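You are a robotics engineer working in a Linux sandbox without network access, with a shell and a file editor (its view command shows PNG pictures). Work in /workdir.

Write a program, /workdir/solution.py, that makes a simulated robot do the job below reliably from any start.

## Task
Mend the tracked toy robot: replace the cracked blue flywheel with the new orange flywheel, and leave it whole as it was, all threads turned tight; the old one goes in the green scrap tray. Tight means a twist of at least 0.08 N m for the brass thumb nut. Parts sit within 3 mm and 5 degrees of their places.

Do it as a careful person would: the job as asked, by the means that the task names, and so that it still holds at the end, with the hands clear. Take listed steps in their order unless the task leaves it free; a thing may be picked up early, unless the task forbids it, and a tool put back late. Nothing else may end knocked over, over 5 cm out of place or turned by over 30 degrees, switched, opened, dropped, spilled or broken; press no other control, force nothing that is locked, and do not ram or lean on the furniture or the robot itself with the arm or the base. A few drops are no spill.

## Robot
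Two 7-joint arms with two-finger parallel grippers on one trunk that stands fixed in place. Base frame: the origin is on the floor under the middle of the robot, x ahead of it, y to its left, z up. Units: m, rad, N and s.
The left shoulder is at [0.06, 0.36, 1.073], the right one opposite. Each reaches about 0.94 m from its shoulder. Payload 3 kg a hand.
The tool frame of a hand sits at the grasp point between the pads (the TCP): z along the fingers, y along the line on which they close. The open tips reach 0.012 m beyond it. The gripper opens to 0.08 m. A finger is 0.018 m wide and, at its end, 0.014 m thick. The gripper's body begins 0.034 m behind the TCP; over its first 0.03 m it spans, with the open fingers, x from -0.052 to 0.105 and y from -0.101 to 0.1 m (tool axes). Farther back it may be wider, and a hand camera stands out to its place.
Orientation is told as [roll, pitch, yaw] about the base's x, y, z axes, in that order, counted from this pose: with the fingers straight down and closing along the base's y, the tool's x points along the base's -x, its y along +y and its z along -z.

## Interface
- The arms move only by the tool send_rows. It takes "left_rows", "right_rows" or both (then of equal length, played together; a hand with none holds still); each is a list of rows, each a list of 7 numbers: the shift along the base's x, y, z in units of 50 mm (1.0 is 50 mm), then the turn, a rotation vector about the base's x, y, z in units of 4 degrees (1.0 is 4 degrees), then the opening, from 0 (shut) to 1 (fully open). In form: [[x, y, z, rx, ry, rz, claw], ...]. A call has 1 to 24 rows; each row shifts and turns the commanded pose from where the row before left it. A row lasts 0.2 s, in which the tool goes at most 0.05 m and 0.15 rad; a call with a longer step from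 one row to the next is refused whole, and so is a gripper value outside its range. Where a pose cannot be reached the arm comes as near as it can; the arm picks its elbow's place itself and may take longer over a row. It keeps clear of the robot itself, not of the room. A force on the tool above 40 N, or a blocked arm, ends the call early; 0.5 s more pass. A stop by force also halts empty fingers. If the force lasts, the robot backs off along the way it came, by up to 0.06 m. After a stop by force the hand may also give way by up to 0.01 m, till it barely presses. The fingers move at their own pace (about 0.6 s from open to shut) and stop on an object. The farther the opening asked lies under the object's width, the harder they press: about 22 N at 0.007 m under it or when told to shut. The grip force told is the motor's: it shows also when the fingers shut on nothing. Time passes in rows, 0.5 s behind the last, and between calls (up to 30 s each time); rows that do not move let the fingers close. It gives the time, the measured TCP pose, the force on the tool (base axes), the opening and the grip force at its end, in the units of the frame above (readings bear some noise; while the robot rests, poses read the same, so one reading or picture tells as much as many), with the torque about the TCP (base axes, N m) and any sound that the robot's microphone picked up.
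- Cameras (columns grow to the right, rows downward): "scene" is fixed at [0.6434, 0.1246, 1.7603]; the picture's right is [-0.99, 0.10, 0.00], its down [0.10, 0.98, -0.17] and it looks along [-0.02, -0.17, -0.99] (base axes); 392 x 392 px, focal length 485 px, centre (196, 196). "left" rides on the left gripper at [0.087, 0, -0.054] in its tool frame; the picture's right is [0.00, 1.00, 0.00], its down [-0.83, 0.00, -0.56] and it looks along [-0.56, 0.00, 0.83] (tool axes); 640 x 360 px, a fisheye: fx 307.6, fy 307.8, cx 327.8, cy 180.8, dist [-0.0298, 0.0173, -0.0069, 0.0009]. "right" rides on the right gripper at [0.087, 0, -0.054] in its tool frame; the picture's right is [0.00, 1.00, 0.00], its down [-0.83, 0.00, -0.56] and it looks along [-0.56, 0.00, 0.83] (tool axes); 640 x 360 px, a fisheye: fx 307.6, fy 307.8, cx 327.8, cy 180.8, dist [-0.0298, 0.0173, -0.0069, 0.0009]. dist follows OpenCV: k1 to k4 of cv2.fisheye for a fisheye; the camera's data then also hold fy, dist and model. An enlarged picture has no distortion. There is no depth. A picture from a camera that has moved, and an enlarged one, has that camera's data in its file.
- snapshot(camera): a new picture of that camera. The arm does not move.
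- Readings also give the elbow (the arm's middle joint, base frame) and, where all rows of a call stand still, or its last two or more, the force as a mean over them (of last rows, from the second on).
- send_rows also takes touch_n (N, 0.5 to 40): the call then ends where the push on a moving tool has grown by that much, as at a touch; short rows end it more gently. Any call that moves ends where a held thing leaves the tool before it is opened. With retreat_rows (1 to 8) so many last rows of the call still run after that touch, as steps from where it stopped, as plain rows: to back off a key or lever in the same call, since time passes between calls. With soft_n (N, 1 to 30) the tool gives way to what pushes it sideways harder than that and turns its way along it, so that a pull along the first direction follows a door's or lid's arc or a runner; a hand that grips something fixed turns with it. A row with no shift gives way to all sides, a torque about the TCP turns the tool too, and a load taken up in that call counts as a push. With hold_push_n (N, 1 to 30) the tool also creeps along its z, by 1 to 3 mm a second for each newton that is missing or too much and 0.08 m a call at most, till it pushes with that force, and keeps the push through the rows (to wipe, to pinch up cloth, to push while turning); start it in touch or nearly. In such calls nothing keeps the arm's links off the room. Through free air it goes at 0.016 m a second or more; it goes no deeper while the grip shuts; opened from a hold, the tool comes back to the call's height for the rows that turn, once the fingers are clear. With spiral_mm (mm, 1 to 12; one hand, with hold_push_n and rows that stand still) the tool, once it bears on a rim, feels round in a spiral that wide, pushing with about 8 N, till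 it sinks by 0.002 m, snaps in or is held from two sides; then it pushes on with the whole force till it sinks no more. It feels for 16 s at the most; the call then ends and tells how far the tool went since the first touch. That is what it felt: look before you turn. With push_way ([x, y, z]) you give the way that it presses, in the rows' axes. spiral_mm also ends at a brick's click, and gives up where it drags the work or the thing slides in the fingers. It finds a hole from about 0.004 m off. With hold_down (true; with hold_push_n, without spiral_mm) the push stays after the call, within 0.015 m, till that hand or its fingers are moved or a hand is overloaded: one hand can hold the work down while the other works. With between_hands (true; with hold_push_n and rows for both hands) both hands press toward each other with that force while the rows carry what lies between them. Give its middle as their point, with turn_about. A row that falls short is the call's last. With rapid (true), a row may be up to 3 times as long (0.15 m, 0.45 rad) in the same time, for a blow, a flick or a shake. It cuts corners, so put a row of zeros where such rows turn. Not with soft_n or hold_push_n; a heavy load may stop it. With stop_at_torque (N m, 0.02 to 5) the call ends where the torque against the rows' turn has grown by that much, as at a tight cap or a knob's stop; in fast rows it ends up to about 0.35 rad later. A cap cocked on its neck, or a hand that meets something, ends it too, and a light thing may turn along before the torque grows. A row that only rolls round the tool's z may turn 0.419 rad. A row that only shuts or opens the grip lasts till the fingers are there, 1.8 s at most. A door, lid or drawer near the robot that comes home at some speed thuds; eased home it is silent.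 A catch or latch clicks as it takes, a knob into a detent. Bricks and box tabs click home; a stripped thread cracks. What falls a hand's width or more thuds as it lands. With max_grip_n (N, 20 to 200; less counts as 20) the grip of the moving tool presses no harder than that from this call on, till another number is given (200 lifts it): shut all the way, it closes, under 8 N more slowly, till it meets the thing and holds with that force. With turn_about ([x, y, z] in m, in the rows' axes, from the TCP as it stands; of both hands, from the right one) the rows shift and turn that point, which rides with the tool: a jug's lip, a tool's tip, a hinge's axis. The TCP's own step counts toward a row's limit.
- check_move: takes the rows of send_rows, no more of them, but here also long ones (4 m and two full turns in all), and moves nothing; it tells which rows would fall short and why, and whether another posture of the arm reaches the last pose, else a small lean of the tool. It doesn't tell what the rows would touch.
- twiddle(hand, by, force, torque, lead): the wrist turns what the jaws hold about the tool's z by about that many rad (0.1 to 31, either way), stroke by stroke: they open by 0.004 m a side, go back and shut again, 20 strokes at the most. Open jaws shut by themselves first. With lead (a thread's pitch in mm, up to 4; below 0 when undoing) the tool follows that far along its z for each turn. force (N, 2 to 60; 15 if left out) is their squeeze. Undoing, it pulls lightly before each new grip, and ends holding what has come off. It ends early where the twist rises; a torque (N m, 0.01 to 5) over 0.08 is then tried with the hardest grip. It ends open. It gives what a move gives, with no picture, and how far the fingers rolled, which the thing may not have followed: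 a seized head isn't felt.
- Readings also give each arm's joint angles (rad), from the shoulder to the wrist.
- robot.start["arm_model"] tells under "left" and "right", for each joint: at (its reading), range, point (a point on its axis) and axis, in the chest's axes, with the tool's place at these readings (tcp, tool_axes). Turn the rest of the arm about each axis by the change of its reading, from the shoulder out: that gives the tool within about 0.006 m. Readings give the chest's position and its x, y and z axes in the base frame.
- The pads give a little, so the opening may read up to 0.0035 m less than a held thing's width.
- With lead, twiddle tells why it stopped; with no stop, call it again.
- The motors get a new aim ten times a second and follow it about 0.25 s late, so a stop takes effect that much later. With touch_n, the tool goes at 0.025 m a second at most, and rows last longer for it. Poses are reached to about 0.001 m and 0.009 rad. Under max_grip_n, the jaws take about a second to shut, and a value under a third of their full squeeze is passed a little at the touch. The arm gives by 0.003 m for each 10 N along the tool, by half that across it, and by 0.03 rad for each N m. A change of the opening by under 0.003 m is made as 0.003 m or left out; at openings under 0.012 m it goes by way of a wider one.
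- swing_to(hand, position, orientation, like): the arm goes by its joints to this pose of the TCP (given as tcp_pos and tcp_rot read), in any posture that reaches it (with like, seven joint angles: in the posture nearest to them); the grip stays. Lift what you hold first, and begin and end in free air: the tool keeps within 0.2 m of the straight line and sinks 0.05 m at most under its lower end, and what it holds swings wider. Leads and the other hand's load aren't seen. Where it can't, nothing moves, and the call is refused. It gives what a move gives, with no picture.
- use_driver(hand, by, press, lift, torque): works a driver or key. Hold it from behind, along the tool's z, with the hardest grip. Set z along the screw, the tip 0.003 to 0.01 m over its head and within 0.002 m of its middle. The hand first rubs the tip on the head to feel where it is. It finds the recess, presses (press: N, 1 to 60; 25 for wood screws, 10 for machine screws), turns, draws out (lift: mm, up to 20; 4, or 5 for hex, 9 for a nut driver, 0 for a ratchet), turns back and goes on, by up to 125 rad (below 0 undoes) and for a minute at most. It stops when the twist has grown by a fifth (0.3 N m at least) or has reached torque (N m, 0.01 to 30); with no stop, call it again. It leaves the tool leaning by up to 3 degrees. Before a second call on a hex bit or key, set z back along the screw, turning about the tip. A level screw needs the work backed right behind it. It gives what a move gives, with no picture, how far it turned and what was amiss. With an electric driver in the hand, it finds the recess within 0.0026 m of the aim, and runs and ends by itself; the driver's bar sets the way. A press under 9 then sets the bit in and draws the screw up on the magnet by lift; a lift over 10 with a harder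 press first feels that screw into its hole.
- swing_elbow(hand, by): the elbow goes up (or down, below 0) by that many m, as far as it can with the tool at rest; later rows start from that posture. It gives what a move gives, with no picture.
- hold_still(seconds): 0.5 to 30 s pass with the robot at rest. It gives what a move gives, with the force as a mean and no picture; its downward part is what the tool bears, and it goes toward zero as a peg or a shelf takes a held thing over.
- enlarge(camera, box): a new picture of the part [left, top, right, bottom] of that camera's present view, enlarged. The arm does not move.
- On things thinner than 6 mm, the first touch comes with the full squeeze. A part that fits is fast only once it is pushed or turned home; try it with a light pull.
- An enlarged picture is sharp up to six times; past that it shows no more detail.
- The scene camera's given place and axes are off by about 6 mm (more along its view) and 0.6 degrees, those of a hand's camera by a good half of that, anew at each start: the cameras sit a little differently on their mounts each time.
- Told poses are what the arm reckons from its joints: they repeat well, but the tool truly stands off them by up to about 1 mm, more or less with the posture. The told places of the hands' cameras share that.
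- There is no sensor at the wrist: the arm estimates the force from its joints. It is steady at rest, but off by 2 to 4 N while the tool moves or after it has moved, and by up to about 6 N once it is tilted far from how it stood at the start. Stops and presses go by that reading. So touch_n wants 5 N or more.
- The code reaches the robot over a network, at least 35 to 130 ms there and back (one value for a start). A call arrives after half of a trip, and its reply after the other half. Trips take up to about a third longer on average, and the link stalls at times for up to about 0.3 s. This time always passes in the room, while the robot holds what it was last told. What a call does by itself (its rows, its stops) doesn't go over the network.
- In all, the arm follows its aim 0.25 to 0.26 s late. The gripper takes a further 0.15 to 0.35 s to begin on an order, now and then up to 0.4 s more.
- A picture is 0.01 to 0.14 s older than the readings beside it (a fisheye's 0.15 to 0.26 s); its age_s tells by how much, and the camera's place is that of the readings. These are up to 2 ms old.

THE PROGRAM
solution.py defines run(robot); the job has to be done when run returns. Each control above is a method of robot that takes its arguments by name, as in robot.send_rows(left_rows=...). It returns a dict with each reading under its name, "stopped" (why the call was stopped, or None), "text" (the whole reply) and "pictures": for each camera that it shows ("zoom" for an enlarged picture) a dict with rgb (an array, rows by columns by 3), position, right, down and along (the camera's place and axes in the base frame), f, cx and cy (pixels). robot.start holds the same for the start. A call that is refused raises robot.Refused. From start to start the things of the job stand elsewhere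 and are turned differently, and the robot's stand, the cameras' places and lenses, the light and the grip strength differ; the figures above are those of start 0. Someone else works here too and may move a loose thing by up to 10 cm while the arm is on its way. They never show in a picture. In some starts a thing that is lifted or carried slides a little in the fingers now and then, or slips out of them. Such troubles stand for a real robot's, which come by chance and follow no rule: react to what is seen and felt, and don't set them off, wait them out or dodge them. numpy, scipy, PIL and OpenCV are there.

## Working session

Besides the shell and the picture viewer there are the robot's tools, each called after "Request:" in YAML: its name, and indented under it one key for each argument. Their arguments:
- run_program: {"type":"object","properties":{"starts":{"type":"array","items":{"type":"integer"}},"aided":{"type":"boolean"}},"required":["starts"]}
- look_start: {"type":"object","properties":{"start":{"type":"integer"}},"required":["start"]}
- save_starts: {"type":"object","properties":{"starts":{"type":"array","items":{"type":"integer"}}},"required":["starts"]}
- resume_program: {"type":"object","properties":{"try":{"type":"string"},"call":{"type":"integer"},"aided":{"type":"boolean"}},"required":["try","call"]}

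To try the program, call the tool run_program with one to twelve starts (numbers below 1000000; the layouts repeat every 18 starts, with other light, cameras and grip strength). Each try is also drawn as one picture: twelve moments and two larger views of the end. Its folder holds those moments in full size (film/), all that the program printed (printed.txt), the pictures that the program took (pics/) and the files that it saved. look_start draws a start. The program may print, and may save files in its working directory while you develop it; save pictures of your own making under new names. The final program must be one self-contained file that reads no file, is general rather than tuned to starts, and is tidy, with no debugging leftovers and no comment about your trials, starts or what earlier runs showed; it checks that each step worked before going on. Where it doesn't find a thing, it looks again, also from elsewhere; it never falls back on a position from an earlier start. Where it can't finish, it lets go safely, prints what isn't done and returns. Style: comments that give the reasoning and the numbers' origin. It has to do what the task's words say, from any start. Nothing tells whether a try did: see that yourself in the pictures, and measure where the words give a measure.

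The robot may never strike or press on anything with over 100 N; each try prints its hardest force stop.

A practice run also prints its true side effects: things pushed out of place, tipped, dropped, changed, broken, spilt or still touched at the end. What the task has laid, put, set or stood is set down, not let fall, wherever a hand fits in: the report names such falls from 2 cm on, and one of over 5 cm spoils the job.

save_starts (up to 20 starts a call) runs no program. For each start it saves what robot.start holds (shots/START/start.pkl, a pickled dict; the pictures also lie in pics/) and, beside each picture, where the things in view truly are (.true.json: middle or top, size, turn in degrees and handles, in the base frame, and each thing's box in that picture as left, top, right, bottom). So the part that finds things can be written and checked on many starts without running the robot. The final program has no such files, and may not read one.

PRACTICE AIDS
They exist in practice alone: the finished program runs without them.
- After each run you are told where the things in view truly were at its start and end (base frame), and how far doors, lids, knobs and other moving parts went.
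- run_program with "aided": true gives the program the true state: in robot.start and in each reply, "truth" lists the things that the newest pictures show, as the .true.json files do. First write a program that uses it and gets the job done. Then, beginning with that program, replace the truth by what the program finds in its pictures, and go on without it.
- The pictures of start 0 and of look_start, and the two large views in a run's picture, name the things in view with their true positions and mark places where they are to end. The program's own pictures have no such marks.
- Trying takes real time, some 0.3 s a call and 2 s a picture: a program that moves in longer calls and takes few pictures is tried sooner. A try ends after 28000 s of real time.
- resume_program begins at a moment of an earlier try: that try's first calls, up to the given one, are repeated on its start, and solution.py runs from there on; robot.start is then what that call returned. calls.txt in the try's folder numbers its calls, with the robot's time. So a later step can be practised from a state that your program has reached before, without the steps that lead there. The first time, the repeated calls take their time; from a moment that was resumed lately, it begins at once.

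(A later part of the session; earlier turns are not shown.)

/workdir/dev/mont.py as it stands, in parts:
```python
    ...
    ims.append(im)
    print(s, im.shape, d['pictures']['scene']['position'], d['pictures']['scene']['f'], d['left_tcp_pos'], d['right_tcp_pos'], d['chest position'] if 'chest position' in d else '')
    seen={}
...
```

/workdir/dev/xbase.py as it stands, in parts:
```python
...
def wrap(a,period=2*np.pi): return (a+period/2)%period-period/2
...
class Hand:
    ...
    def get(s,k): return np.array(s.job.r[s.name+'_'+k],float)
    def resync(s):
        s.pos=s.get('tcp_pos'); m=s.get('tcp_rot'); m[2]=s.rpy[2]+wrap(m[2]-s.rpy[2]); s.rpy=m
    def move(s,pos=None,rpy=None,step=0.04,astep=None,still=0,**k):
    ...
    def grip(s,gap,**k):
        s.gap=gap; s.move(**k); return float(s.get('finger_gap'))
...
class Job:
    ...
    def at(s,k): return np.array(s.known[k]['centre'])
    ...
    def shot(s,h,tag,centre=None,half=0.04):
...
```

View /workdir/dev/t.png

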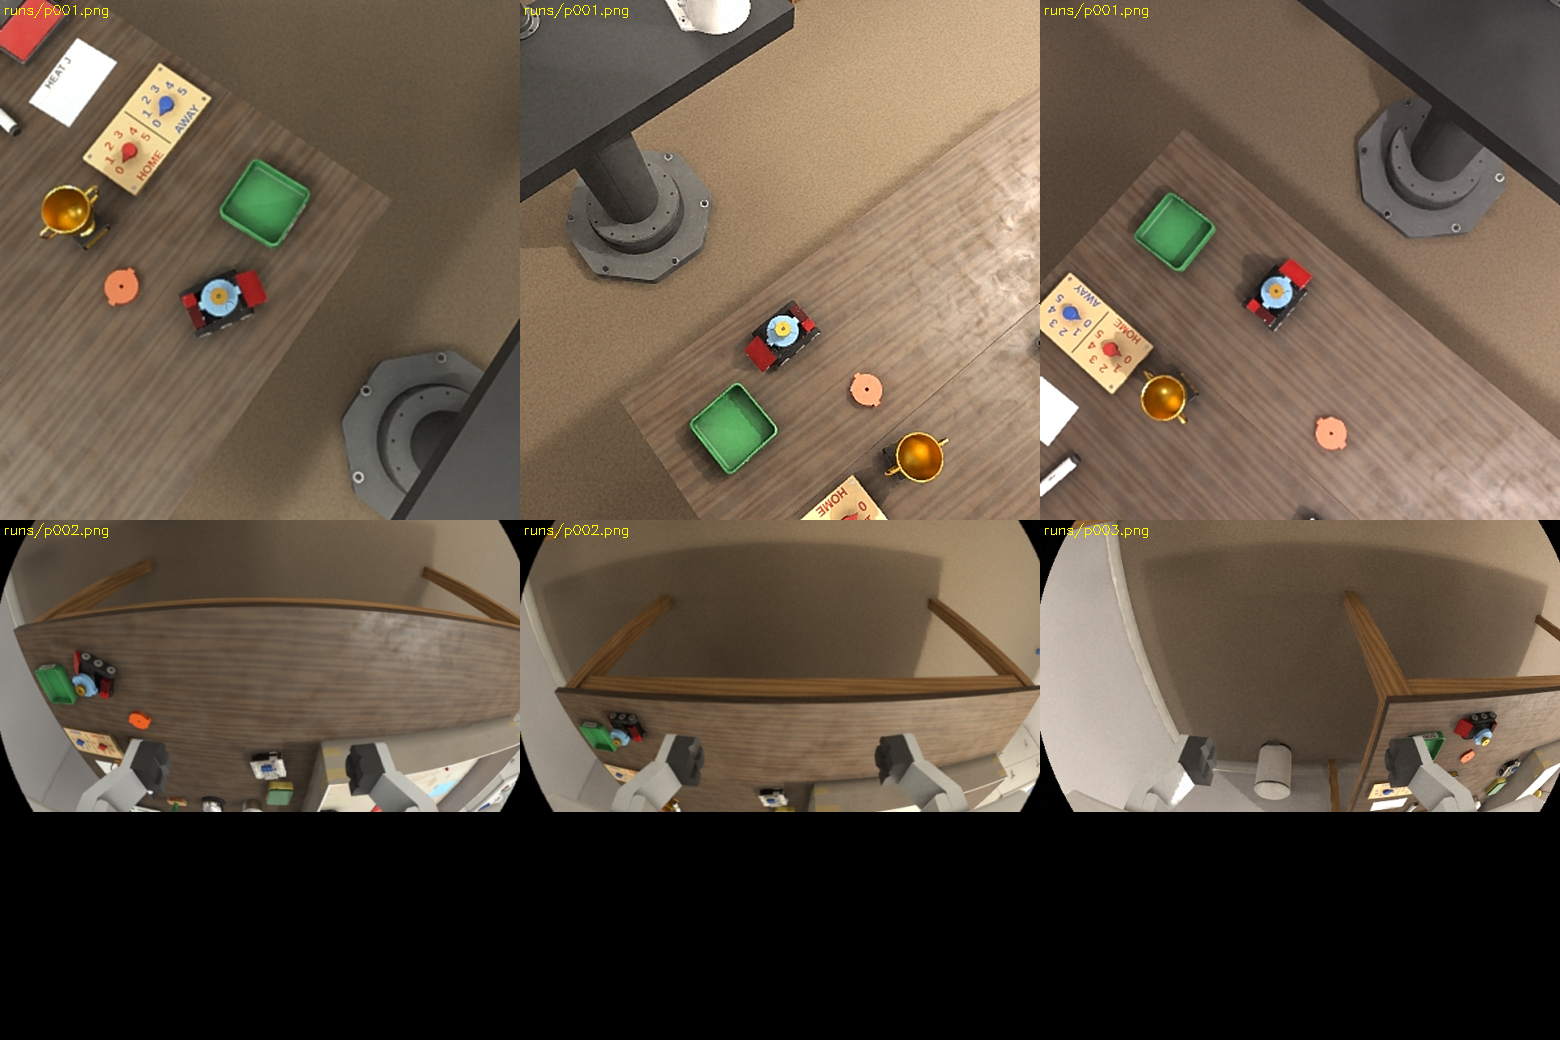

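```bash
cd /workdir; tail -8 runs/017_start15/calls.txt; grep " stroke " runs/017_start15/out.txt runs/017_start12/out.txt| cut -c1-150; cat > dev/x.py <<'E'
def run(robot):
    j=Job(robot); h=min(j.hands,key=lambda h:h.pos[2]); h.gap=0.036; j.shot(h,'x'); c=j.at('nut'); y0=h.rpy[2]=0.5 if h.side>0 else 1.5
    h.resync(); h.move(rpy=[0,0,y0])
    def step(a,d,z=0.0115):
        h.move(c+z*UP); h.move(rpy=[0,0,y0]); h.grip(0); h.move(h.pos-d*UP); h.move(rpy=h.rpy+[0,0,a]); m=h.get('moment')[2]; f=h.get('force')[2]; zz=h.get('tcp_pos')[2]
        h.grip(0.036); k=j.known
        return f"{100*(m-h.get('moment')[2]):.0f}/{f-h.get('force')[2]:.0f}/{f:.0f} {k['toy']['yaw']:.0f} {wrap(k['nut']['yaw']-k['toy']['yaw'],360):.0f}"
    for a,d,z in((-0.12,0.006,0.0115),(-0.12,0.004,0.0095),(-0.2,0.006,0.0095),(-0.2,0.009,0.008),(-0.6,0.009,0.008),(0.1,0.009,0.008)):
        print(a,d,z,' | '.join(step(a,d,z) for k in range(6)))
    h.move(h.pos+0.05*UP)
E
cat dev/xbase.py dev/x.py > solution.py
```

```text
388 470.0 s send_rows
389 470.7 s send_rows
390 472.3 s send_rows
391 473.7 s send_rows
392 474.0 s enlarge
393 475.0 s send_rows
394 479.1 s send_rows
395 479.2 s snapshot
runs/017_start15/out.txt:154 stroke left p=[0.7449, 0.0248, 0.8804] r=[0.002, -0.002, 1.044] Fz=-1.8 gap=0.0357 gf=0.0 | nut [0.745, 0.024, 0.869] -15
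runs/017_start15/out.txt:472 stroke left p=[0.7465, 0.0256, 0.8737] r=[0.002, -0.003, 0.934] Fz=-0.4 gap=0.0357 gf=0.1 | nut [0.747, 0.026, 0.863] -54
runs/017_start12/out.txt:145 stroke right p=[0.6851, -0.0088, 0.8817] r=[0.0, 0.002, -2.574] Fz=-1.3 gap=0.0357 gf=0.0 | nut [0.685, -0.009, 0.869] -1
runs/017_start12/out.txt:484 stroke right p=[0.6863, -0.009, 0.8736] r=[0.003, 0.005, -2.685] Fz=-2.0 gap=0.0357 gf=0.1 | nut [0.686, -0.01, 0.863] -1
```

Request:
resume_program:
  try: "017_start15"
  call: 392
  aided: true

```text
start 15: the program ran to its end; ended at 686 s after 219 calls; force stops 0; side effects: none; picture: runs/018_start15/film.png
truly, at the start (base frame, m): tracked toy robot middle [0.745, 0.02, 0.833], turned -80.0 degrees; orange flywheel middle [0.722, 0.163, 0.805], turned 115.0 degrees; brass thumb nut middle [0.744, 0.024, 0.863], turned -80.0 degrees; cracked blue flywheel middle [0.744, 0.024, 0.851], turned -80.0 degrees; green scrap tray top [0.79, -0.13, 0.804], turned -87.0 degrees; green scrap tray middle [0.79, -0.13, 0.813], turned -87.0 degrees; blue score dial middle [1.003, -0.169, 0.817], turned to 0.0 degrees (shut 0.0, open 200.0)
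truly, at the end (base frame, m): tracked toy robot middle [0.748, 0.031, 0.833], turned 145.0 degrees; orange flywheel middle [0.752, 0.028, 0.851], turned -34.0 degrees; brass thumb nut middle [0.752, 0.028, 0.863], turned -160.0 degrees; cracked blue flywheel middle [0.79, -0.13, 0.809], turned -89.0 degrees; green scrap tray top [0.79, -0.13, 0.804], turned -87.0 degrees; green scrap tray middle [0.79, -0.13, 0.813], turned -87.0 degrees; trophy cup middle [0.985, 0.05, 0.853], turned -100.0 degrees; red score dial middle [1.003, -0.077, 0.817], turned to 0.0 degrees (shut 0.0, open 200.0); blue score dial middle [1.003, -0.169, 0.817], turned to 0.0 degrees (shut 0.0, open 200.0); white flipper toy robot rear wheels middle [0.994, 0.375, 0.811], turned to -0.0 degrees (shut 0.0, open 360.0); index card middle [1.15, -0.12, 0.8], turned -87.0 degrees
truly, parts that move: blue score dial turns from 0 (shut) to 200 (open) degrees: 0 at the start, 0 to 0 on the way, 0 at the end; red score dial turns from 0 (shut) to 200 (open) degrees: 0 at the start, 0 to 0 on the way, 0 at the end; white flipper toy robot rear wheels turns from 0 (shut) to 360 (open) degrees: -0 at the start, -0 to -0 on the way, -0 at the end; white flipper toy robot front wheels turns from 0 (shut) to 360 (open) degrees: -0 at the start, -0 to -0 on the way, -0 at the end; grey scoop of the white robot turns from 0 (shut) to 70 (open) degrees: -0 at the start, -0 to -0 on the way, -0 at the end
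-0.12 0.006 0.0115 12/8/5 -97 43 | 11/9/5 -97 43 | 11/8/6 -97 43 | 10/7/6 -97 43 | 7/8/6 -97 43 | 8/7/5 -97 43
-0.12 0.004 0.0095 9/6/4 -97 43 | 3/4/2 -98 43 | 8/5/3 -98 43 | 7/4/2 -98 43 | 4/5/3 -98 43 | 5/6/5 -98 43
-0.2 0.006 0.0095 12/8/6 -101 44 | 8/7/4 -101 43 | 12/7/7 -101 43 | 10/7/6 -102 44 | 8/7/5 -102 44 | 12/7/5 -102 44
-0.2 0.009 0.008 12/11/10 -102 44 | 14/10/9 -102 44 | 13/11/10 -102 44 | 13/11/10 -102 43 | 9/10/9 -102 43 | 10/12/9 -102 43
-0.6 0.009 0.008 18/9/8 -121 43 | 22/10/9 -145 43 | 24/10/7 -151 43 | 23/11/9 -179 43 | 33/10/9 151 44 | 6/9/8 144 43
0.1 0.009 0.008 -14/13/10 144 49 | -8/12/11 145 53 | -8/13/11 145 54 | -5/13/11 145 55 | -2/13/10 145 55 | -3/13/11 145 55
```

```bash
cd /workdir; cat > dev/data.py <<'E'
import json,glob,cv2,numpy as np,os
def load(pattern='runs/01[347]_start*'):
    out=[]
    for d in sorted(glob.glob('/workdir/'+pattern)):
        if not os.path.exists(d+'/log.jsonl'): continue
        for l in open(d+'/log.jsonl'):
            e=json.loads(l); e['run']=d.split('/')[-1]; e['file']=f"{d}/p{e['n']:03d}.png"; out.append(e)
    return out
def pic(e): return dict(e['cam'],rgb=cv2.imread(e['file'])[...,::-1].copy())
E
python3 - <<'E'
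import sys; sys.path.insert(0,'dev')
from data import *
D=load()
def f(run,tag,k=0): return [e for e in D if e['run'].endswith(run) and e['tag']==tag][k]['file']
a=cv2.imread(f('start0','carried_nut')); b=cv2.imread(f('start4','hover_nut',1)); c=cv2.imread(f('start4','stud_orange')); d=cv2.imread(f('start9','cal_blue',4))
b=cv2.resize(b[130:510,130:510],(640,640),interpolation=cv2.INTER_CUBIC)
cv2.imwrite('dev/t.png',np.vstack([np.hstack([a,b]),np.hstack([c,d])]))
E
```

```text
(no output)
```

View /workdir/dev/t.png

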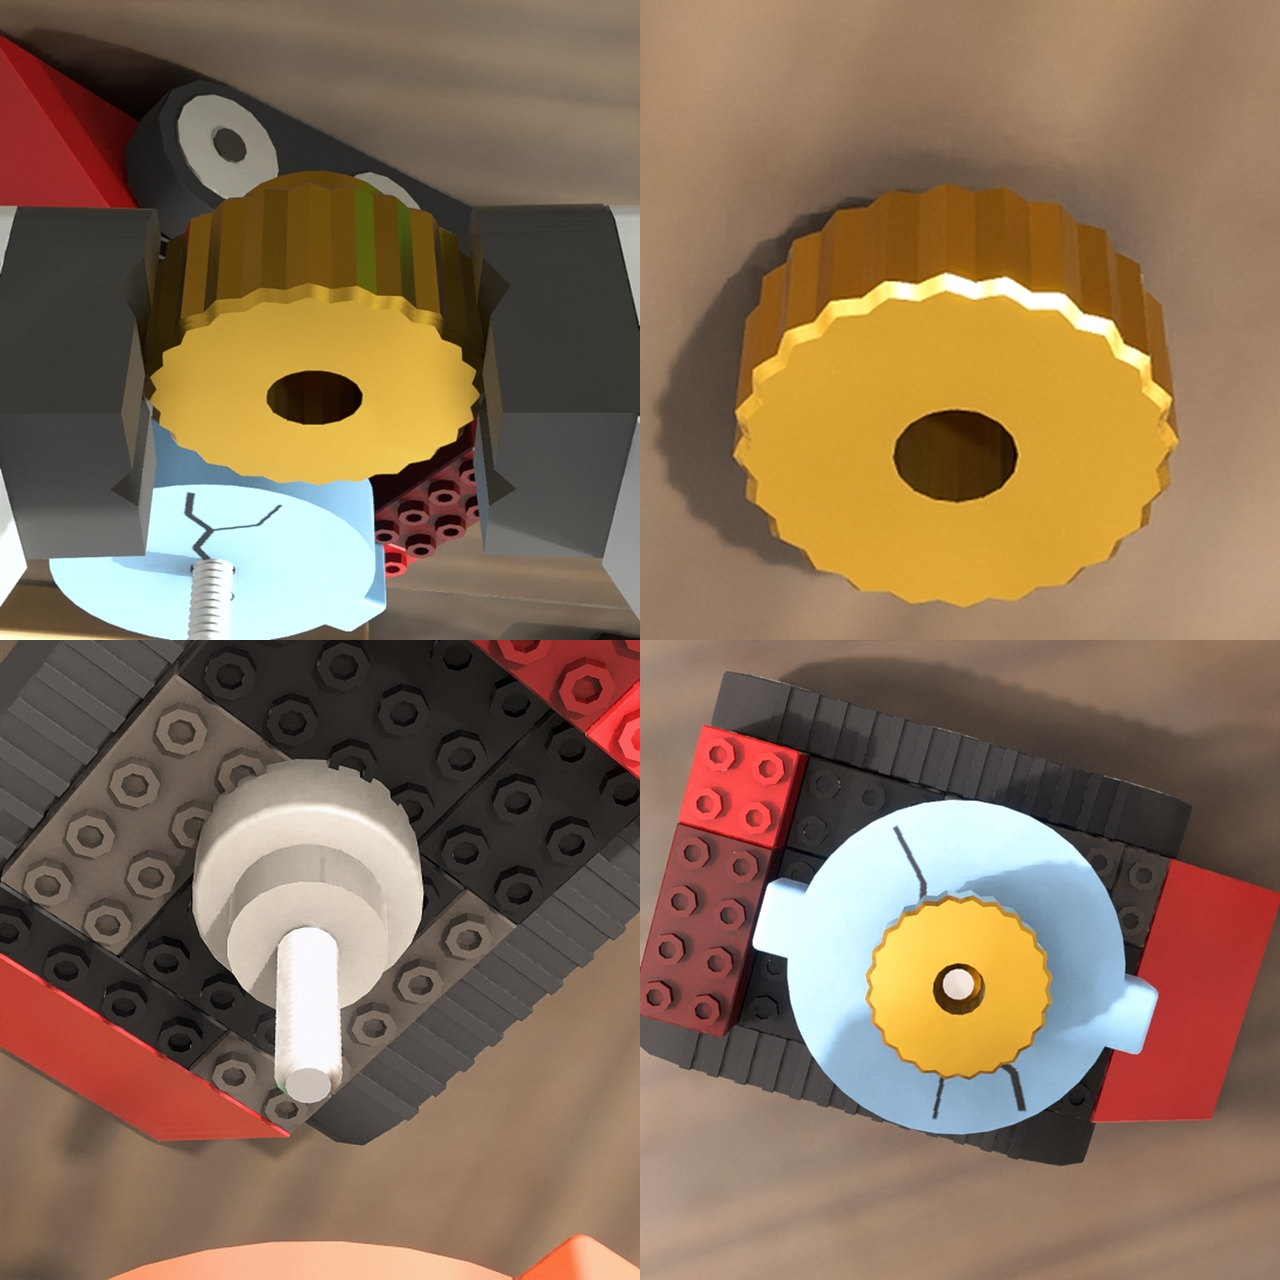

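```bash
cd /workdir; cat > dev/vis.py <<'E'
import cv2
import numpy as np
from scipy.spatial.transform import Rotation
MM=0.001; UP=np.array([0,0,1.]); TURN=2*np.pi
def wrap(a,period=TURN): return (a+period/2)%period-period/2
def heading(a): return np.stack([np.cos(a),np.sin(a),0*a],-1)
def rotation(v): return Rotation.from_rotvec(v).as_matrix()
def unit(v): return v/np.maximum(np.linalg.norm(v,axis=-1,keepdims=True),1e-12)

class View:
    def __init__(s,pic,fix=np.zeros(6)):
        s.rgb=pic['rgb']; told=np.array([pic['right'],pic['down'],pic['along']],float)
        s.eye=np.array(pic['position'])+fix[:3]@told; s.axes=rotation(fix[3:]).T@told
        s.f=np.array([pic['f'],pic.get('fy',pic['f'])]); s.centre=np.array([pic['cx'],pic['cy']])-PIX
        s.dist=pic.get('dist'); s.size=np.array(s.rgb.shape[1::-1]); s.blocked=np.zeros(s.rgb.shape[:2],np.uint8); s.fields={}
    def project(s,P):
        v=(P-s.eye)@s.axes.T
        if s.dist is None: return v[...,:2]/np.maximum(v[...,2:],1e-6)*s.f+s.centre
        r=np.maximum(np.linalg.norm(v[...,:2],axis=-1,keepdims=True),1e-9); t=np.arctan2(r,v[...,2:])
        t=t*np.polyval([*s.dist[::-1],1],np.minimum(t,1.3)**2)
        return v[...,:2]/r*t*s.f+s.centre
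    def scale(s,p): return s.f[0]/np.linalg.norm(p-s.eye)
    def shows(s,uv):
        ok=((uv>2)&(uv<s.size-3)).all(-1); ij=np.clip(uv,0,s.size-1).astype(int)
        return ok&(s.blocked[ij[...,1],ij[...,0]]==0)
    def normals(s,P,T):
        uv=s.project(P); t=unit(s.project(P+1e-4*T)-uv)
        return uv,np.stack([-t[...,1],t[...,0]],-1)
    def field(s,slack):
        slack=max(1,round(slack))
        if slack not in s.fields:
            im=cv2.GaussianBlur(s.rgb.astype(np.float32),(0,0),max(0.8,0.35*slack))
            gx,gy=(cv2.Sobel(im,-1,*d,scale=1/8) for d in((1,0),(0,1)))
            xx,yy,xy=(gx*gx).sum(2),(gy*gy).sum(2),(gx*gy).sum(2)
            F=np.dstack([xx-yy,2*xy])/(xx+yy+(5/max(0.8,0.35*slack))**2)[...,None]
            F[s.blocked>0]=0
            s.fields[slack]=cv2.GaussianBlur(F,(0,0),0.3*slack)
        return s.fields[slack]
PIX=0.5
def ring(r,z,n):
    a=(np.arange(n)+0.5)*TURN/n
    return np.hstack([r*heading(a)+z*UP,heading(a+TURN/4)])
def path(corners,n):
    c=np.array(corners,float); d=np.diff(c,axis=0); k=(np.arange(n)+0.5)/n
    return np.hstack([(c[:-1,None]+k[:,None]*d[:,None]).reshape(-1,3),np.repeat(unit(d),n,0)])
def star(tip,root,z):
    k=np.arange(49)
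    return path(np.where(k%2,root,tip)[:,None]*heading(k*TURN/48)+z*UP,2)
def flanks(eye,r,z0,z1,n):
    a=np.arctan2(eye[1],eye[0]); b=np.arccos(min(1,r/max(np.hypot(*eye[:2]),1e-9)))
    return np.vstack([path([r*heading(a+k*b)+z*UP for z in(z0,z1)],n) for k in(1,-1)])
def unhidden(E,eye,solids):
    P=E[:,:3]; d=eye-P; keep=np.ones(len(P),bool); dz=np.where(abs(d[:,2])<1e-6,1e-6,d[:,2])
    for x,r,z0,z1 in solids:
        t0,t1=np.sort([(z0-P[:,2])/dz,(z1-P[:,2])/dz],axis=0); t0=np.maximum(t0,0)
        q=P[:,:2]-[x,0]; t=np.clip(-(q*d[:,:2]).sum(1)/(d[:,:2]**2).sum(1),t0,t1)
        keep&=(t1<=t0)|(np.linalg.norm(q+t[:,None]*d[:,:2],axis=1)>r)
    return E[keep]
G=dict(R=24,hole=3.3,lug=29,lw=5,th=10,tip=12,root=11.2,ch=0.5,bore=3.3,head=9,collar=6.5,stud=3,flat=2,hub=7.5,hubz=21,base=11,basez=27)
def wheel_edges(eye,spun=True,over=()):
    g=G; top=ring(g['R'],0,96); low=ring(g['R'],-g['th'],64); parts=[ring(g['hole'],0,24)]; solids=[(0,g['R']-.3,-g['th']+.1,-.1),*over]
    if spun:
        top,low=(E[abs(E[:,1])>5.5] for E in(top,low))
        for k in(1,-1):
            parts+=[path([(k*24.2,y,z),(k*28.2,y,z)],5) for y in(-g['lw'],g['lw']) for z in (0,)]+[path([(k*g['lug'],-4,z),(k*g['lug'],4,z)],7) for z in(0,-g['th'])]
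            solids.append((k*24,4.8,-g['th']+.1,-.1))
    return unhidden(np.vstack([top,low,*parts]),eye,solids)
def nut_edges(eye,spun=True):
    g=G; c=g['ch']; mean=(g['tip']+g['root'])/2
    rim=(lambda d,z:star(g['tip']-d,g['root']-d,z)) if spun else (lambda d,z:ring(mean-d,z,48))
    top,side,low=rim(c,0),rim(0,-c),rim(0,-g['head'])
    face=lambda E:((unit(E[:,:3]*[1,1,0])+UP)*(eye-E[:,:3])).sum(1)>0
    E=np.vstack([top,side[face(side)],low[(low[:,:2]*(eye-low[:,:3])[:,:2]).sum(1)>0],ring(g['bore'],0,32),ring(g['collar'],-14,32)]) if spun else np.vstack([top,low,ring(g['bore'],0,24)])
    return unhidden(E,eye,[(0,g['root']-.2,-g['head']+.1,-c-.1),(0,g['collar']-.2,-13.9,-g['head'])])
def stud_edges(eye,spun=True):
    g=G
    E=np.vstack([ring(g['flat'],0,24),flanks(eye,g['stud'],-20,-2,20),ring(g['hub'],-g['hubz'],48),ring(g['base'],-g['basez'],48),flanks(eye,g['hub'],-g['basez']+1,-g['hubz']-1,4)])
    return unhidden(E,eye,[(0,g['stud']-.1,-g['hubz'],-1),(0,g['hub']-.2,-g['basez'],-g['hubz']-.1)])
class Pose:
    def __init__(s,at,R=np.eye(3)): s.at=np.array(at,float); s.R=R; s.score=s.share=0
    @property
    def yaw(s): return np.arctan2(s.R[1,0],s.R[0,0])
    @property
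    def tilt(s): return np.arccos(np.clip(s.R[2,2],-1,1))
    def edges(s,model,view,spun=True):
        E=model((view.eye-s.at)@s.R/MM,spun)
        return s.at+MM*E[:,:3]@s.R.T,E[:,3:]@s.R.T
def agreement(view,P,T,slack):
    uv,n=view.normals(P,T); ij=np.clip(uv+0.5,0,view.size-1).astype(int); F=view.field(slack)[ij[...,1],ij[...,0]]
    ok=view.shows(uv)
    return (ok*(F[...,0]*(n[...,0]**2-n[...,1]**2)+F[...,1]*2*n[...,0]*n[...,1])).sum(-1)/np.maximum(ok.sum(-1),0.7*ok.shape[-1])
def slide(view,model,pose,shifts,step,spun=False):
    P,T=pose.edges(model,view,spun); P,T=P[::2],T[::2]
    sc=agreement(view,P+shifts[:,None],T,step*view.scale(pose.at))
    return Pose(pose.at+shifts[sc.argmax()],pose.R)
def spin(view,model,pose,angles,step):
    poses=[Pose(pose.at,pose.R@rotation(a*UP)) for a in angles]
    return max(poses,key=lambda p:agreement(view,*p.edges(model,view),step*view.scale(pose.at)))
def matches(view,im,P,T,reach):
    uv,n=view.normals(P,T); ok=view.shows(uv); uv,n=uv[ok],n[ok]
    k=np.arange(-reach-1,reach+1.01,0.5); xy=(uv[:,None]+k[:,None]*n[:,None]).astype(np.float32)
    prof=cv2.remap(im,xy[...,0],xy[...,1],cv2.INTER_CUBIC,borderMode=cv2.BORDER_REPLICATE)
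    g=np.linalg.norm(prof[:,2:]-prof[:,:-2],axis=2); k=k[1:-1]
    peak=(g[:,1:-1]>=g[:,:-2])&(g[:,1:-1]>g[:,2:])
    i=(peak*np.sqrt(g[:,1:-1])*np.exp(-0.5*(k[1:-1]/reach)**2)).argmax(1); r=np.arange(len(g))
    a,b,c=g[r,i],g[r,i+1],g[r,i+2]
    d=k[i+1]+0.25*np.clip((a-c)/np.minimum(a-2*b+c,-1e-6),-2,2)
    return ok,uv+d[:,None]*n,n,peak[r,i]*b*b/(b*b+9)
def refine(view,model,pose,give,spun=True,reaches=(0.9,0.5,0.3,0.2,0.2)):
    im=cv2.GaussianBlur(view.rgb.astype(np.float32),(0,0),1.0); x=np.zeros(6); give=np.array(give,float); px=view.scale(pose.at)*MM
    now=pose
    for reach in reaches:
        P,T=now.edges(model,view,spun); reach=max(1.5,reach*px)
        if view.shows(view.project(P)).sum()<20: return Pose(pose.at,pose.R)
        ok,goal,n,w=matches(view,im,P,T,reach); local=(P[ok]-now.at)@now.R
        def miss(x): return ((view.project(pose.at+x[:3]+local@(rotation(x[3:])@pose.R).T)-goal)*n).sum(1)
        for _ in range(4):
            e=miss(x); J=np.array([(miss(x+1e-6*d)-e)/1e-6 for d in np.eye(6)]).T
            W=w/(1+(e/(0.3*reach))**2)**2/(0.6*reach)**2
            H=J.T@(W[:,None]*J)+np.diag(give**-2.)
            x=x-np.linalg.solve(H,J.T@(W*e)+x/give**2)
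        now=Pose(pose.at+x[:3],rotation(x[3:])@pose.R)
    e=miss(x); now.share=(w*(abs(e)<max(0.8,0.12*px))).sum()/max(len(e),0.5*len(P)); now.score=agreement(view,P,T,1)
    now.dbg=(local,e,w,n,goal)
    return now
def grid(reach,step,heights=(0,)):
    k=np.arange(-round(reach/step),round(reach/step)+1)*step
    return np.array([(x,y,z) for x in k for y in k for z in heights if x*x+y*y<=reach*reach+1e-9])
def draw(view,model,pose,spun=True):
    im=view.rgb[...,::-1].copy(); P,T=pose.edges(model,view,spun)
    for u in view.project(P): cv2.circle(im,(int(u[0]*16+.5),int(u[1]*16+.5)),14,(255,0,255),-1,cv2.LINE_AA,4)
    return im
E
cat > dev/t1.py <<'E'
import sys,time; sys.path.insert(0,'/workdir/dev')
from data import *; from vis import *
D=load()
def get(run,tag,k=0): return [e for e in D if e['run'].endswith('start%d'%run) and e['tag']==tag][k]
def truth(e,k): return np.array(e['truth'][k]['centre'])
def stud(e): return truth(e,'toy')*[1,1,0]-0.0045*heading(np.radians(e['truth']['toy']['yaw']))+[0,0,0.867]
FREE=[.005,.005,.005,.05,.05,.2]
def fit(e,model,at,period,fix=np.zeros(6),give=FREE):
    v=View(pic(e),fix); p=slide(v,model,Pose(at),grid(.008,.0008,(-.004,-.002,0,.002,.004)),.0008)
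    p=refine(v,model,p,[.005,.005,.005,.02,.02,.001],False,(1,.6))
    if period: p=spin(v,model,p,np.arange(0,period,min(period/12,np.radians(2))),.0003 if period<1 else .0008)
    return v,refine(v,model,p,give,True,(.35,.25,.2,.2) if period and period<1 else (0.9,0.5,0.3,0.2,0.2))
NUT=[(0,12.3,0,14)]
blue_edges=lambda eye,spun=True: wheel_edges(eye,spun,[(0,12.3,4.5,14.3),(0,7,0,5)])
if __name__=='__main__':
    ims=[]
    for e,m,at,per in [(get(0,'carried_nut'),nut_edges,None,TURN/24),(get(4,'hover_nut',1),nut_edges,None,TURN/24),(get(4,'stud_orange'),stud_edges,'s',0),(get(0,'carried_orange',1),wheel_edges,'orange',np.pi)]:
        at=truth(e,'nut')+.007*UP if at is None else stud(e) if at=='s' else truth(e,at)+.005*UP
        t=time.time(); v,p=fit(e,m,at,per); print(np.round((p.at-at)*1000,1),np.degrees([p.yaw,p.tilt]).round(1),round(p.share,2),round(p.score,2),round(time.time()-t,2)); ims.append(draw(v,m,p))
    cv2.imwrite('/workdir/dev/t.png',np.vstack([np.hstack(ims[:2]),np.hstack(ims[2:])]))
E
python3 dev/t1.py
```

```text
[-3.4 -1.3  6.6] [11.5  0.4] 0.68 0.53 0.15
[-0.2 -0.6  5.7] [7.5 0.2] 0.71 0.73 0.12
[-0.6 -3.   4.8] [0.  1.3] 0.54 0.48 0.1
[ 1.2 -0.9  6. ] [57.1  0.6] 0.46 0.57 0.16
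```

View /workdir/dev/t.png

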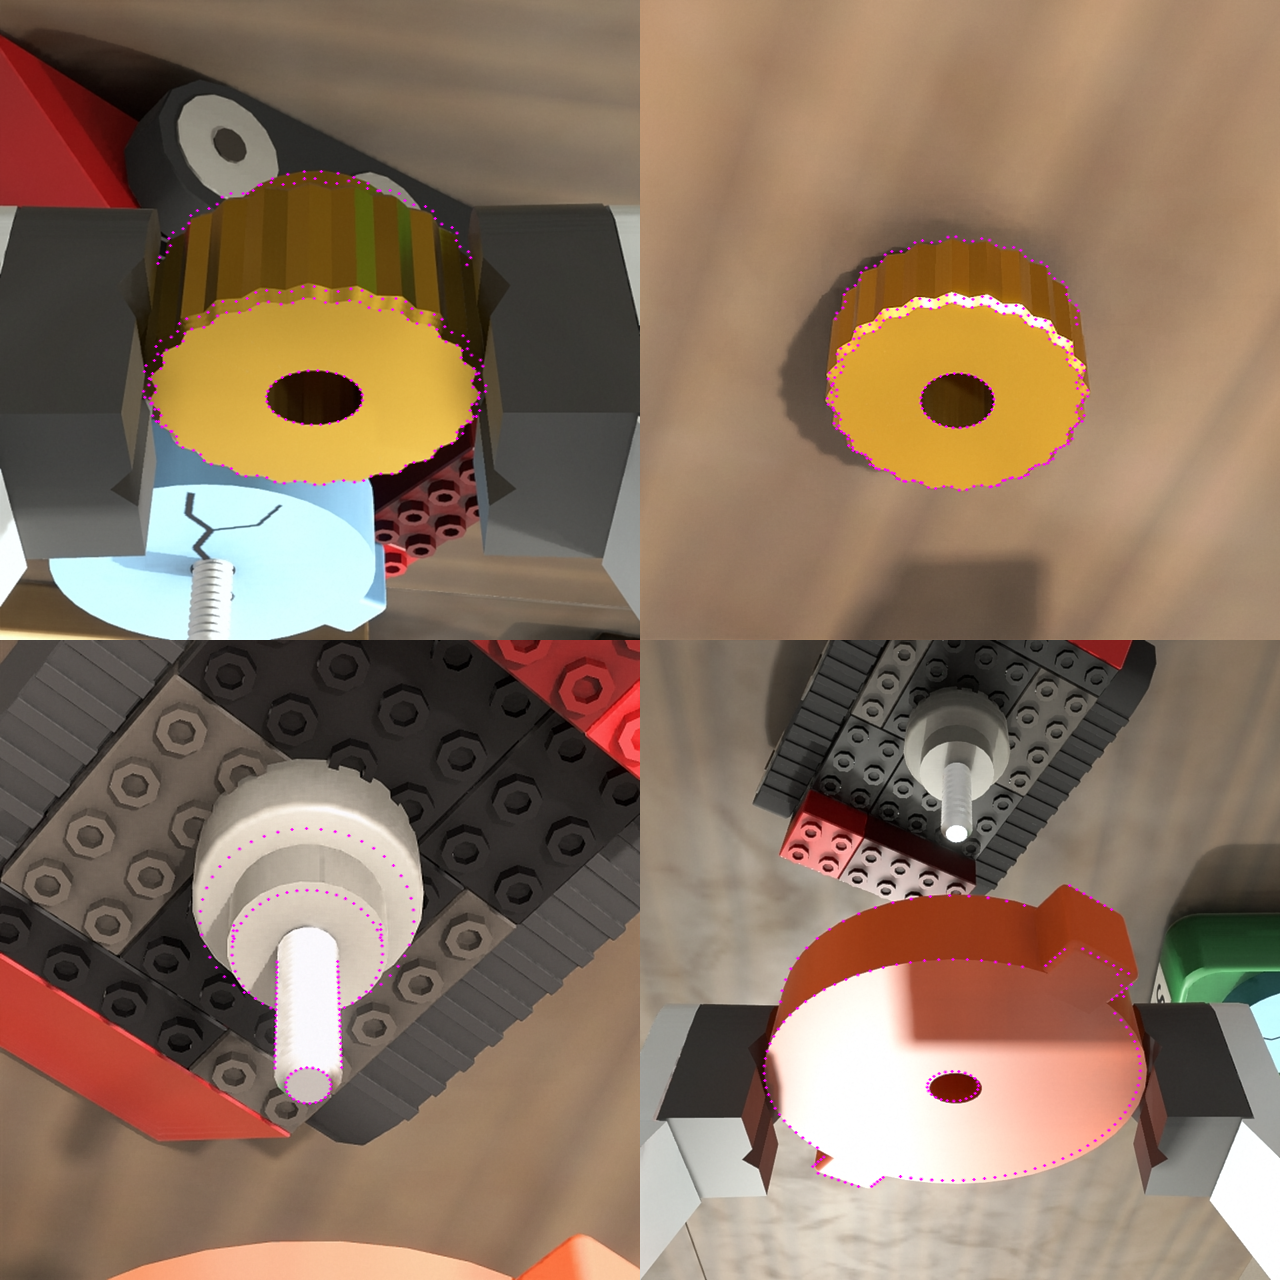

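```bash
cd /workdir; cat > dev/t2.py <<'E'
from t1 import *
import vis
def shape(v,model,p,keys,reach):
    im=cv2.GaussianBlur(v.rgb.astype(np.float32),(0,0),1.0); px=v.scale(p.at)*MM
    eye=(v.eye-p.at)@p.R/MM; E=model(eye); dE=[]
    for k in keys:
        G[k]+=1e-5; E2=model(eye); G[k]-=1e-5
        if E2.shape!=E.shape: return None
        dE.append((E2-E)[:,:3]/1e-5)
    P,T=p.edges(model,v); reach=max(1.5,reach*px); ok,goal,n,w=matches(v,im,P,T,reach); dE=np.array(dE)[:,ok]; L=E[ok,:3]
    def miss(x): return ((v.project(p.at+x[:3]*MM+MM*(L+np.tensordot(x[6:],dE,1))@(rotation(x[3:6]/20)@p.R).T)-goal)*n).sum(1)
    x=np.zeros(6+len(keys))
    for _ in range(6):
        e=miss(x); J=np.array([(miss(x+1e-4*d)-e)/1e-4 for d in np.eye(len(x))]).T; W=w/(1+(e/(0.3*reach))**2)**2
        pr=np.r_[[1e-2]*3,[1.]*3,[1.]*len(keys)]
        x=x-np.linalg.solve(J.T@(W[:,None]*J)+np.diag(pr),J.T@(W*e)+pr*x)
    return x[6:]
G.update(hole=3.5,hub=8,base=12,head=8.6,basez=27.5)
for name,model,sel,at,per,keys in [
  ('wheel',wheel_edges,lambda e:e['tag'] in('hover_orange','carried_orange','cal_orange'),lambda e:truth(e,'orange')+.005*UP,np.pi,['hole','lug','lw','th']),
  ('nut',nut_edges,lambda e:e['tag'] in('hover_nut','carried_nut','lifted_nut'),lambda e:truth(e,'nut')+.007*UP,TURN/24,['root','ch','bore','head','collar']),
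  ('stud',stud_edges,lambda e:e['tag']=='stud_orange',stud,0,['flat','stud','hubz','base','basez'])]:
    S=[e for e in D if sel(e)]; S=S[::max(1,len(S)//30)]
    for it in range(3):
        X=[]
        for e in S:
            v,p=fit(e,model,at(e)+.003*UP,per)
            x=shape(v,model,p,keys,(.5,.3,.2)[it]*(2 if name=='stud' else 1))
            if x is not None: X.append(x)
        X=np.array(X); m=np.median(X,0)
        for k,d in zip(keys,m): G[k]+=d
    print(name,len(X),{k:round(float(G[k]),2) for k in keys},np.round(1.5*np.median(abs(X-m),0),2))
E
cd dev; python3 t2.py
```

```text
wheel 40 {'hole': 3.3, 'lug': 28.77, 'lw': 4.95, 'th': 9.99} [0.02 0.11 0.03 0.06]
nut 36 {'root': 11.42, 'ch': 0.62, 'bore': 3.28, 'head': 8.38, 'collar': 6.5} [0.01 0.01 0.01 0.02 0.  ]
stud 15 {'flat': 2.01, 'stud': 3.01, 'hubz': 21.02, 'base': 11.92, 'basez': 29.42} [0.01 0.01 0.14 0.02 0.12]
```

```bash
cd /workdir/dev; sed -i 's/^G=dict.*/G=dict(R=23.97,hole=3.3,lug=28.8,lw=4.95,th=10,tip=12,root=11.42,ch=0.6,bore=3.28,head=8.4,collar=6.5,stud=3,flat=2,hub=7.98,hubz=21,base=11.9,basez=29.4)/' vis.py; cat > t3.py <<'E'
from t1 import *
import pickle,collections,vis
from scipy.optimize import least_squares
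def calib(obs,use=None):
    # obs: (eye, axes, point in cam frame, normal in cam frame)
    def res(x):
        Rf=rotation(x[3:6]); r=[x[:3]/.004,x[3:6]/.006]
        for eye,A,q,n in obs:
            r+=[(eye+(x[:3]+Rf@q)@A-x[6:])/.0005,((Rf@n)@A)[:2]/.004]
        return np.concatenate(r)
    x0=np.r_[np.zeros(6),obs[0][0]+obs[0][2]@obs[0][1]]
    x=least_squares(res,x0,x_scale=.001).x; r=res(x)[6:].reshape(-1,5)
    return x,r
if __name__=='__main__':
    groups=collections.defaultdict(list)
    for e in D:
        if e['tag'].startswith('cal_'): groups[e['run'],e['hand']].append(e)
    fixes={}; RR=[];EE=[]
    for key,S in groups.items():
        kind=S[0]['tag'][4:]; obs=[]; sh=[]
        for e in S:
            nut_on=np.linalg.norm(truth(e,'nut')-truth(e,kind))<.03
            v,p=fit(e,blue_edges if nut_on else wheel_edges,truth(e,kind)+.007*UP,np.pi)
            obs.append((v.eye,v.axes,v.axes@(p.at-v.eye),v.axes@p.R[:,2])); sh.append(p.share)
        x,r=calib(obs); fixes[key]=x[:6]; RR.append(r); err=(x[6:]-truth(S[-1],kind)-.005*UP)*1000; EE.append(err)
        print(key[0][4:],key[1],kind,np.round(x[:3]*1000,1),np.degrees(x[3:6]).round(2),'err',err.round(1),'res mm',(abs(r[:,:3]).max()*.5).round(2),'deg',(abs(r[:,3:]).max()*.23).round(2),'share',np.round(min(sh),2))
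    pickle.dump(fixes,open('fixes.pkl','wb'))
    print(np.median(EE,0),np.std(EE,0)); print((np.median(RR,0)*[.5,.5,.5,.23,.23]).round(2))
E
python3 t3.py
```

```text
start0 right blue [ 0.8 -0.4  6.6] [ 0.25  0.18 -0.07] err [-0.4  0.3  0.7] res mm 0.22 deg 0.25 share 0.73
start0 left orange [-3.3 -2.5 -1.2] [ 0.13  0.13 -0.27] err [1.3 0.5 0. ] res mm 0.45 deg 1.25 share 0.81
start2 left blue [ 0.8 -2.8  4. ] [-0.12  0.04 -0.07] err [0.3 0.4 0.2] res mm 0.26 deg 0.56 share 0.7
start2 right blue [-2.1 -0.2  0.9] [ 0.03  0.05 -0.37] err [-0.5 -0.4  0.6] res mm 0.27 deg 0.74 share 0.77
start3 right blue [-1.  -2.5  1.4] [ 0.13 -0.41 -0.  ] err [0.1 0.7 0.6] res mm 0.29 deg 0.48 share 0.71
start3 left blue [-1.   1.3 -2.1] [-0.09  0.09 -0.25] err [-0.8 -0.1 -2. ] res mm 0.98 deg 0.46 share 0.51
start4 left blue [ 0.2 -4.   4. ] [-0.16  0.16  0.08] err [-0.1  0.4  0.3] res mm 0.21 deg 0.25 share 0.67
start4 right blue [ 2.6 -2.3  0.3] [-0.15  0.24  0.06] err [ 0.1 -0.4 -0.3] res mm 0.28 deg 0.14 share 0.73
start5 left blue [0.2 0.3 0.8] [-0.29 -0.23 -0.27] err [-0.1 -0.1  0.2] res mm 0.36 deg 0.64 share 0.69
start5 right blue [-0.5 -3.6  2.1] [-0.02 -0.03 -0.39] err [-0.1 -0.4  0.3] res mm 0.46 deg 0.19 share 0.76
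start6 left blue [-1.2  2.5  3.7] [0.28 0.07 0.02] err [-0.5 -0.4  0.4] res mm 0.26 deg 0.19 share 0.68
start6 right blue [ 3.6 -1.6  2.5] [-0.26 -0.01  0.14] err [-0.3 -0.   0.4] res mm 0.25 deg 0.52 share 0.68
start7 left blue [-1.2  0.1 -0.9] [-0.17 -0.29 -0.5 ] err [ 0.5 -0.3  0.8] res mm 0.26 deg 0.3 share 0.72
start7 right blue [0.9 1.3 6.3] [ 0.15 -0.01  0.05] err [-0.1  0.7  0.9] res mm 0.33 deg 0.16 share 0.72
start10 right blue [ 1.  -1.8 -5.5] [-0.7  -0.83  0.68] err [ 1.2 -0.6  0.2] res mm 2.8 deg 1.7 share 0.43
start10 left blue [ 1.7 -2.8 -4.5] [-0.16 -0.17  0.03] err [ 0.8  1.  -0.9] res mm 0.46 deg 0.22 share 0.68
start11 left blue [-6.5  0.   2.8] [-0.18  0.36 -0.37] err [-0.3 -0.  -0.1] res mm 0.32 deg 0.56 share 0.7
start11 right blue [ 3.3 -0.3  6.8] [ 0.07 -0.01 -0.16] err [-0.8  0.  -0.2] res mm 0.62 deg 0.17 share 0.69
start12 right blue [ 2.8 -5.1 -1.5] [0.08 0.44 0.18] err [-0.3  0.2  0.2] res mm 0.3 deg 0.2 share 0.73
start12 left blue [-2.7 -5.2  0.8] [-0.07  0.19 -0.16] err [ 0.1 -0.3  0. ] res mm 0.36 deg 0.44 share 0.65
start13 right blue [-0.  -0.4 -8.3] [ 0.2   0.34 -0.31] err [0.8 0.2 1. ] res mm 1.89 deg 0.4 share 0.41
start13 left blue [-1.9 -1.5  1.5] [ 0.14 -0.49 -0.07] err [0.7 0.6 0.4] res mm 0.3 deg 0.72 share 0.67
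start14 left blue [-4.3 -0.9 -2.2] [-0.08  0.07 -0.19] err [ 0.4  0.8 -1.7] res mm 0.7 deg 0.41 share 0.74
start14 right blue [2.3 0.2 8.4] [-0.23 -0.04  0.05] err [0.4 0.1 0.2] res mm 0.26 deg 0.23 share 0.75
start15 left blue [-0.9 -0.1  1.1] [-0.23 -0.36 -0.06] err [-0.6 -0.  -1.1] res mm 0.22 deg 0.29 share 0.72
start15 right blue [-1.7 -2.4  0.9] [ 0.12  0.25 -0.19] err [-0.3  0.6 -0.7] res mm 0.47 deg 0.36 share 0.71
start16 left blue [ 4.4 -2.8  3.2] [ 0.27 -0.29 -0.08] err [-0.2 -1.   0.8] res mm 0.34 deg 0.23 share 0.64
start16 right blue [ 3.3 -2.1 -5.5] [ 0.23  0.11 -0.39] err [-0.4 -0.3 -0.5] res mm 4.3 deg 0.91 share 0.37
start17 left blue [-1.3 -1.5 -0.5] [-0.21 -0.1   0.05] err [0.  0.6 0.1] res mm 0.41 deg 0.23 share 0.72
start17 right blue [ 3.4 -2.4 -2.4] [ 0.15 -0.03 -0.17] err [-0.2  0.7 -0.2] res mm 0.25 deg 0.31 share 0.74
start8 left blue [ 1.2 -1.8 -3.6] [-0.34 -0.11  0.12] err [-0.6 -0.4 -0.1] res mm 0.25 deg 0.22 share 0.69
start8 right blue [-1.  -0.6  6.7] [-0.15 -0.01  0.1 ] err [-0.2 -0.6  1.3] res mm 0.31 deg 0.09 share 0.72
start9 left blue [-0.2 -1.6  5.8] [0.17 0.17 0.13] err [-0.   0.5 -0.1] res mm 0.25 deg 0.36 share 0.7
[-0.14184821  0.01431637  0.16546765] [0.52643295 0.4847071  0.72120573]
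[[ 0.02  0.03  0.02  0.01 -0.  ]
 [-0.03 -0.01 -0.08  0.01  0.  ]
 [-0.07 -0.03 -0.05 -0.01 -0.01]
 [-0.03  0.01 -0.1  -0.03 -0.05]
 [-0.03  0.    0.02 -0.19  0.05]
 [-0.06 -0.01  0.04 -0.06  0.01]
 [ 0.11 -0.01  0.04 -0.01 -0.01]]
```

```bash
cd /workdir/dev; cat > t4.py <<'E'
from t1 import *
import pickle
fixes=pickle.load(open('fixes.pkl','rb'))
def view(e): return View(pic(e),fixes[e['run'],e['hand']])
def rect(v,c,yaw,half,res):
    k=np.arange(-half,half,res); X,Y=np.meshgrid(k,-k); P=c+X[...,None]*heading(yaw)+Y[...,None]*heading(yaw+np.pi/2)
    uv=v.project(P).astype(np.float32); im=cv2.remap(v.rgb,uv[...,0],uv[...,1],cv2.INTER_CUBIC)[...,::-1].copy()
    for t in np.arange(-.07,.0701,.01):
        i=int((t+half)/res); cv2.line(im,(i,0),(i,10),(0,255,255)); cv2.line(im,(0,i),(10,i),(0,255,255)); cv2.putText(im,str(round(t*1000)),(i-8,22),0,.3,(0,255,255))
    return im
if __name__=='__main__':
    ims=[]
    for r in (4,9,12):
        e=get(r,'mounted_orange'); ims.append(rect(view(e),stud(e)*[1,1,0]+.83*UP,np.radians(e['truth']['toy']['yaw']),.075,.0003))
    for r in (4,9,12):
        e=get(r,'after_blue'); ims.append(rect(view(e),truth(e,'tray')*[1,1,0]+.826*UP,np.radians(e['truth']['tray']['yaw']),.075,.0003))
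    cv2.imwrite('t.png',np.vstack([np.hstack(ims[:3]),np.hstack(ims[3:])]))
E
python3 t4.py
```

```text
(no output)
```

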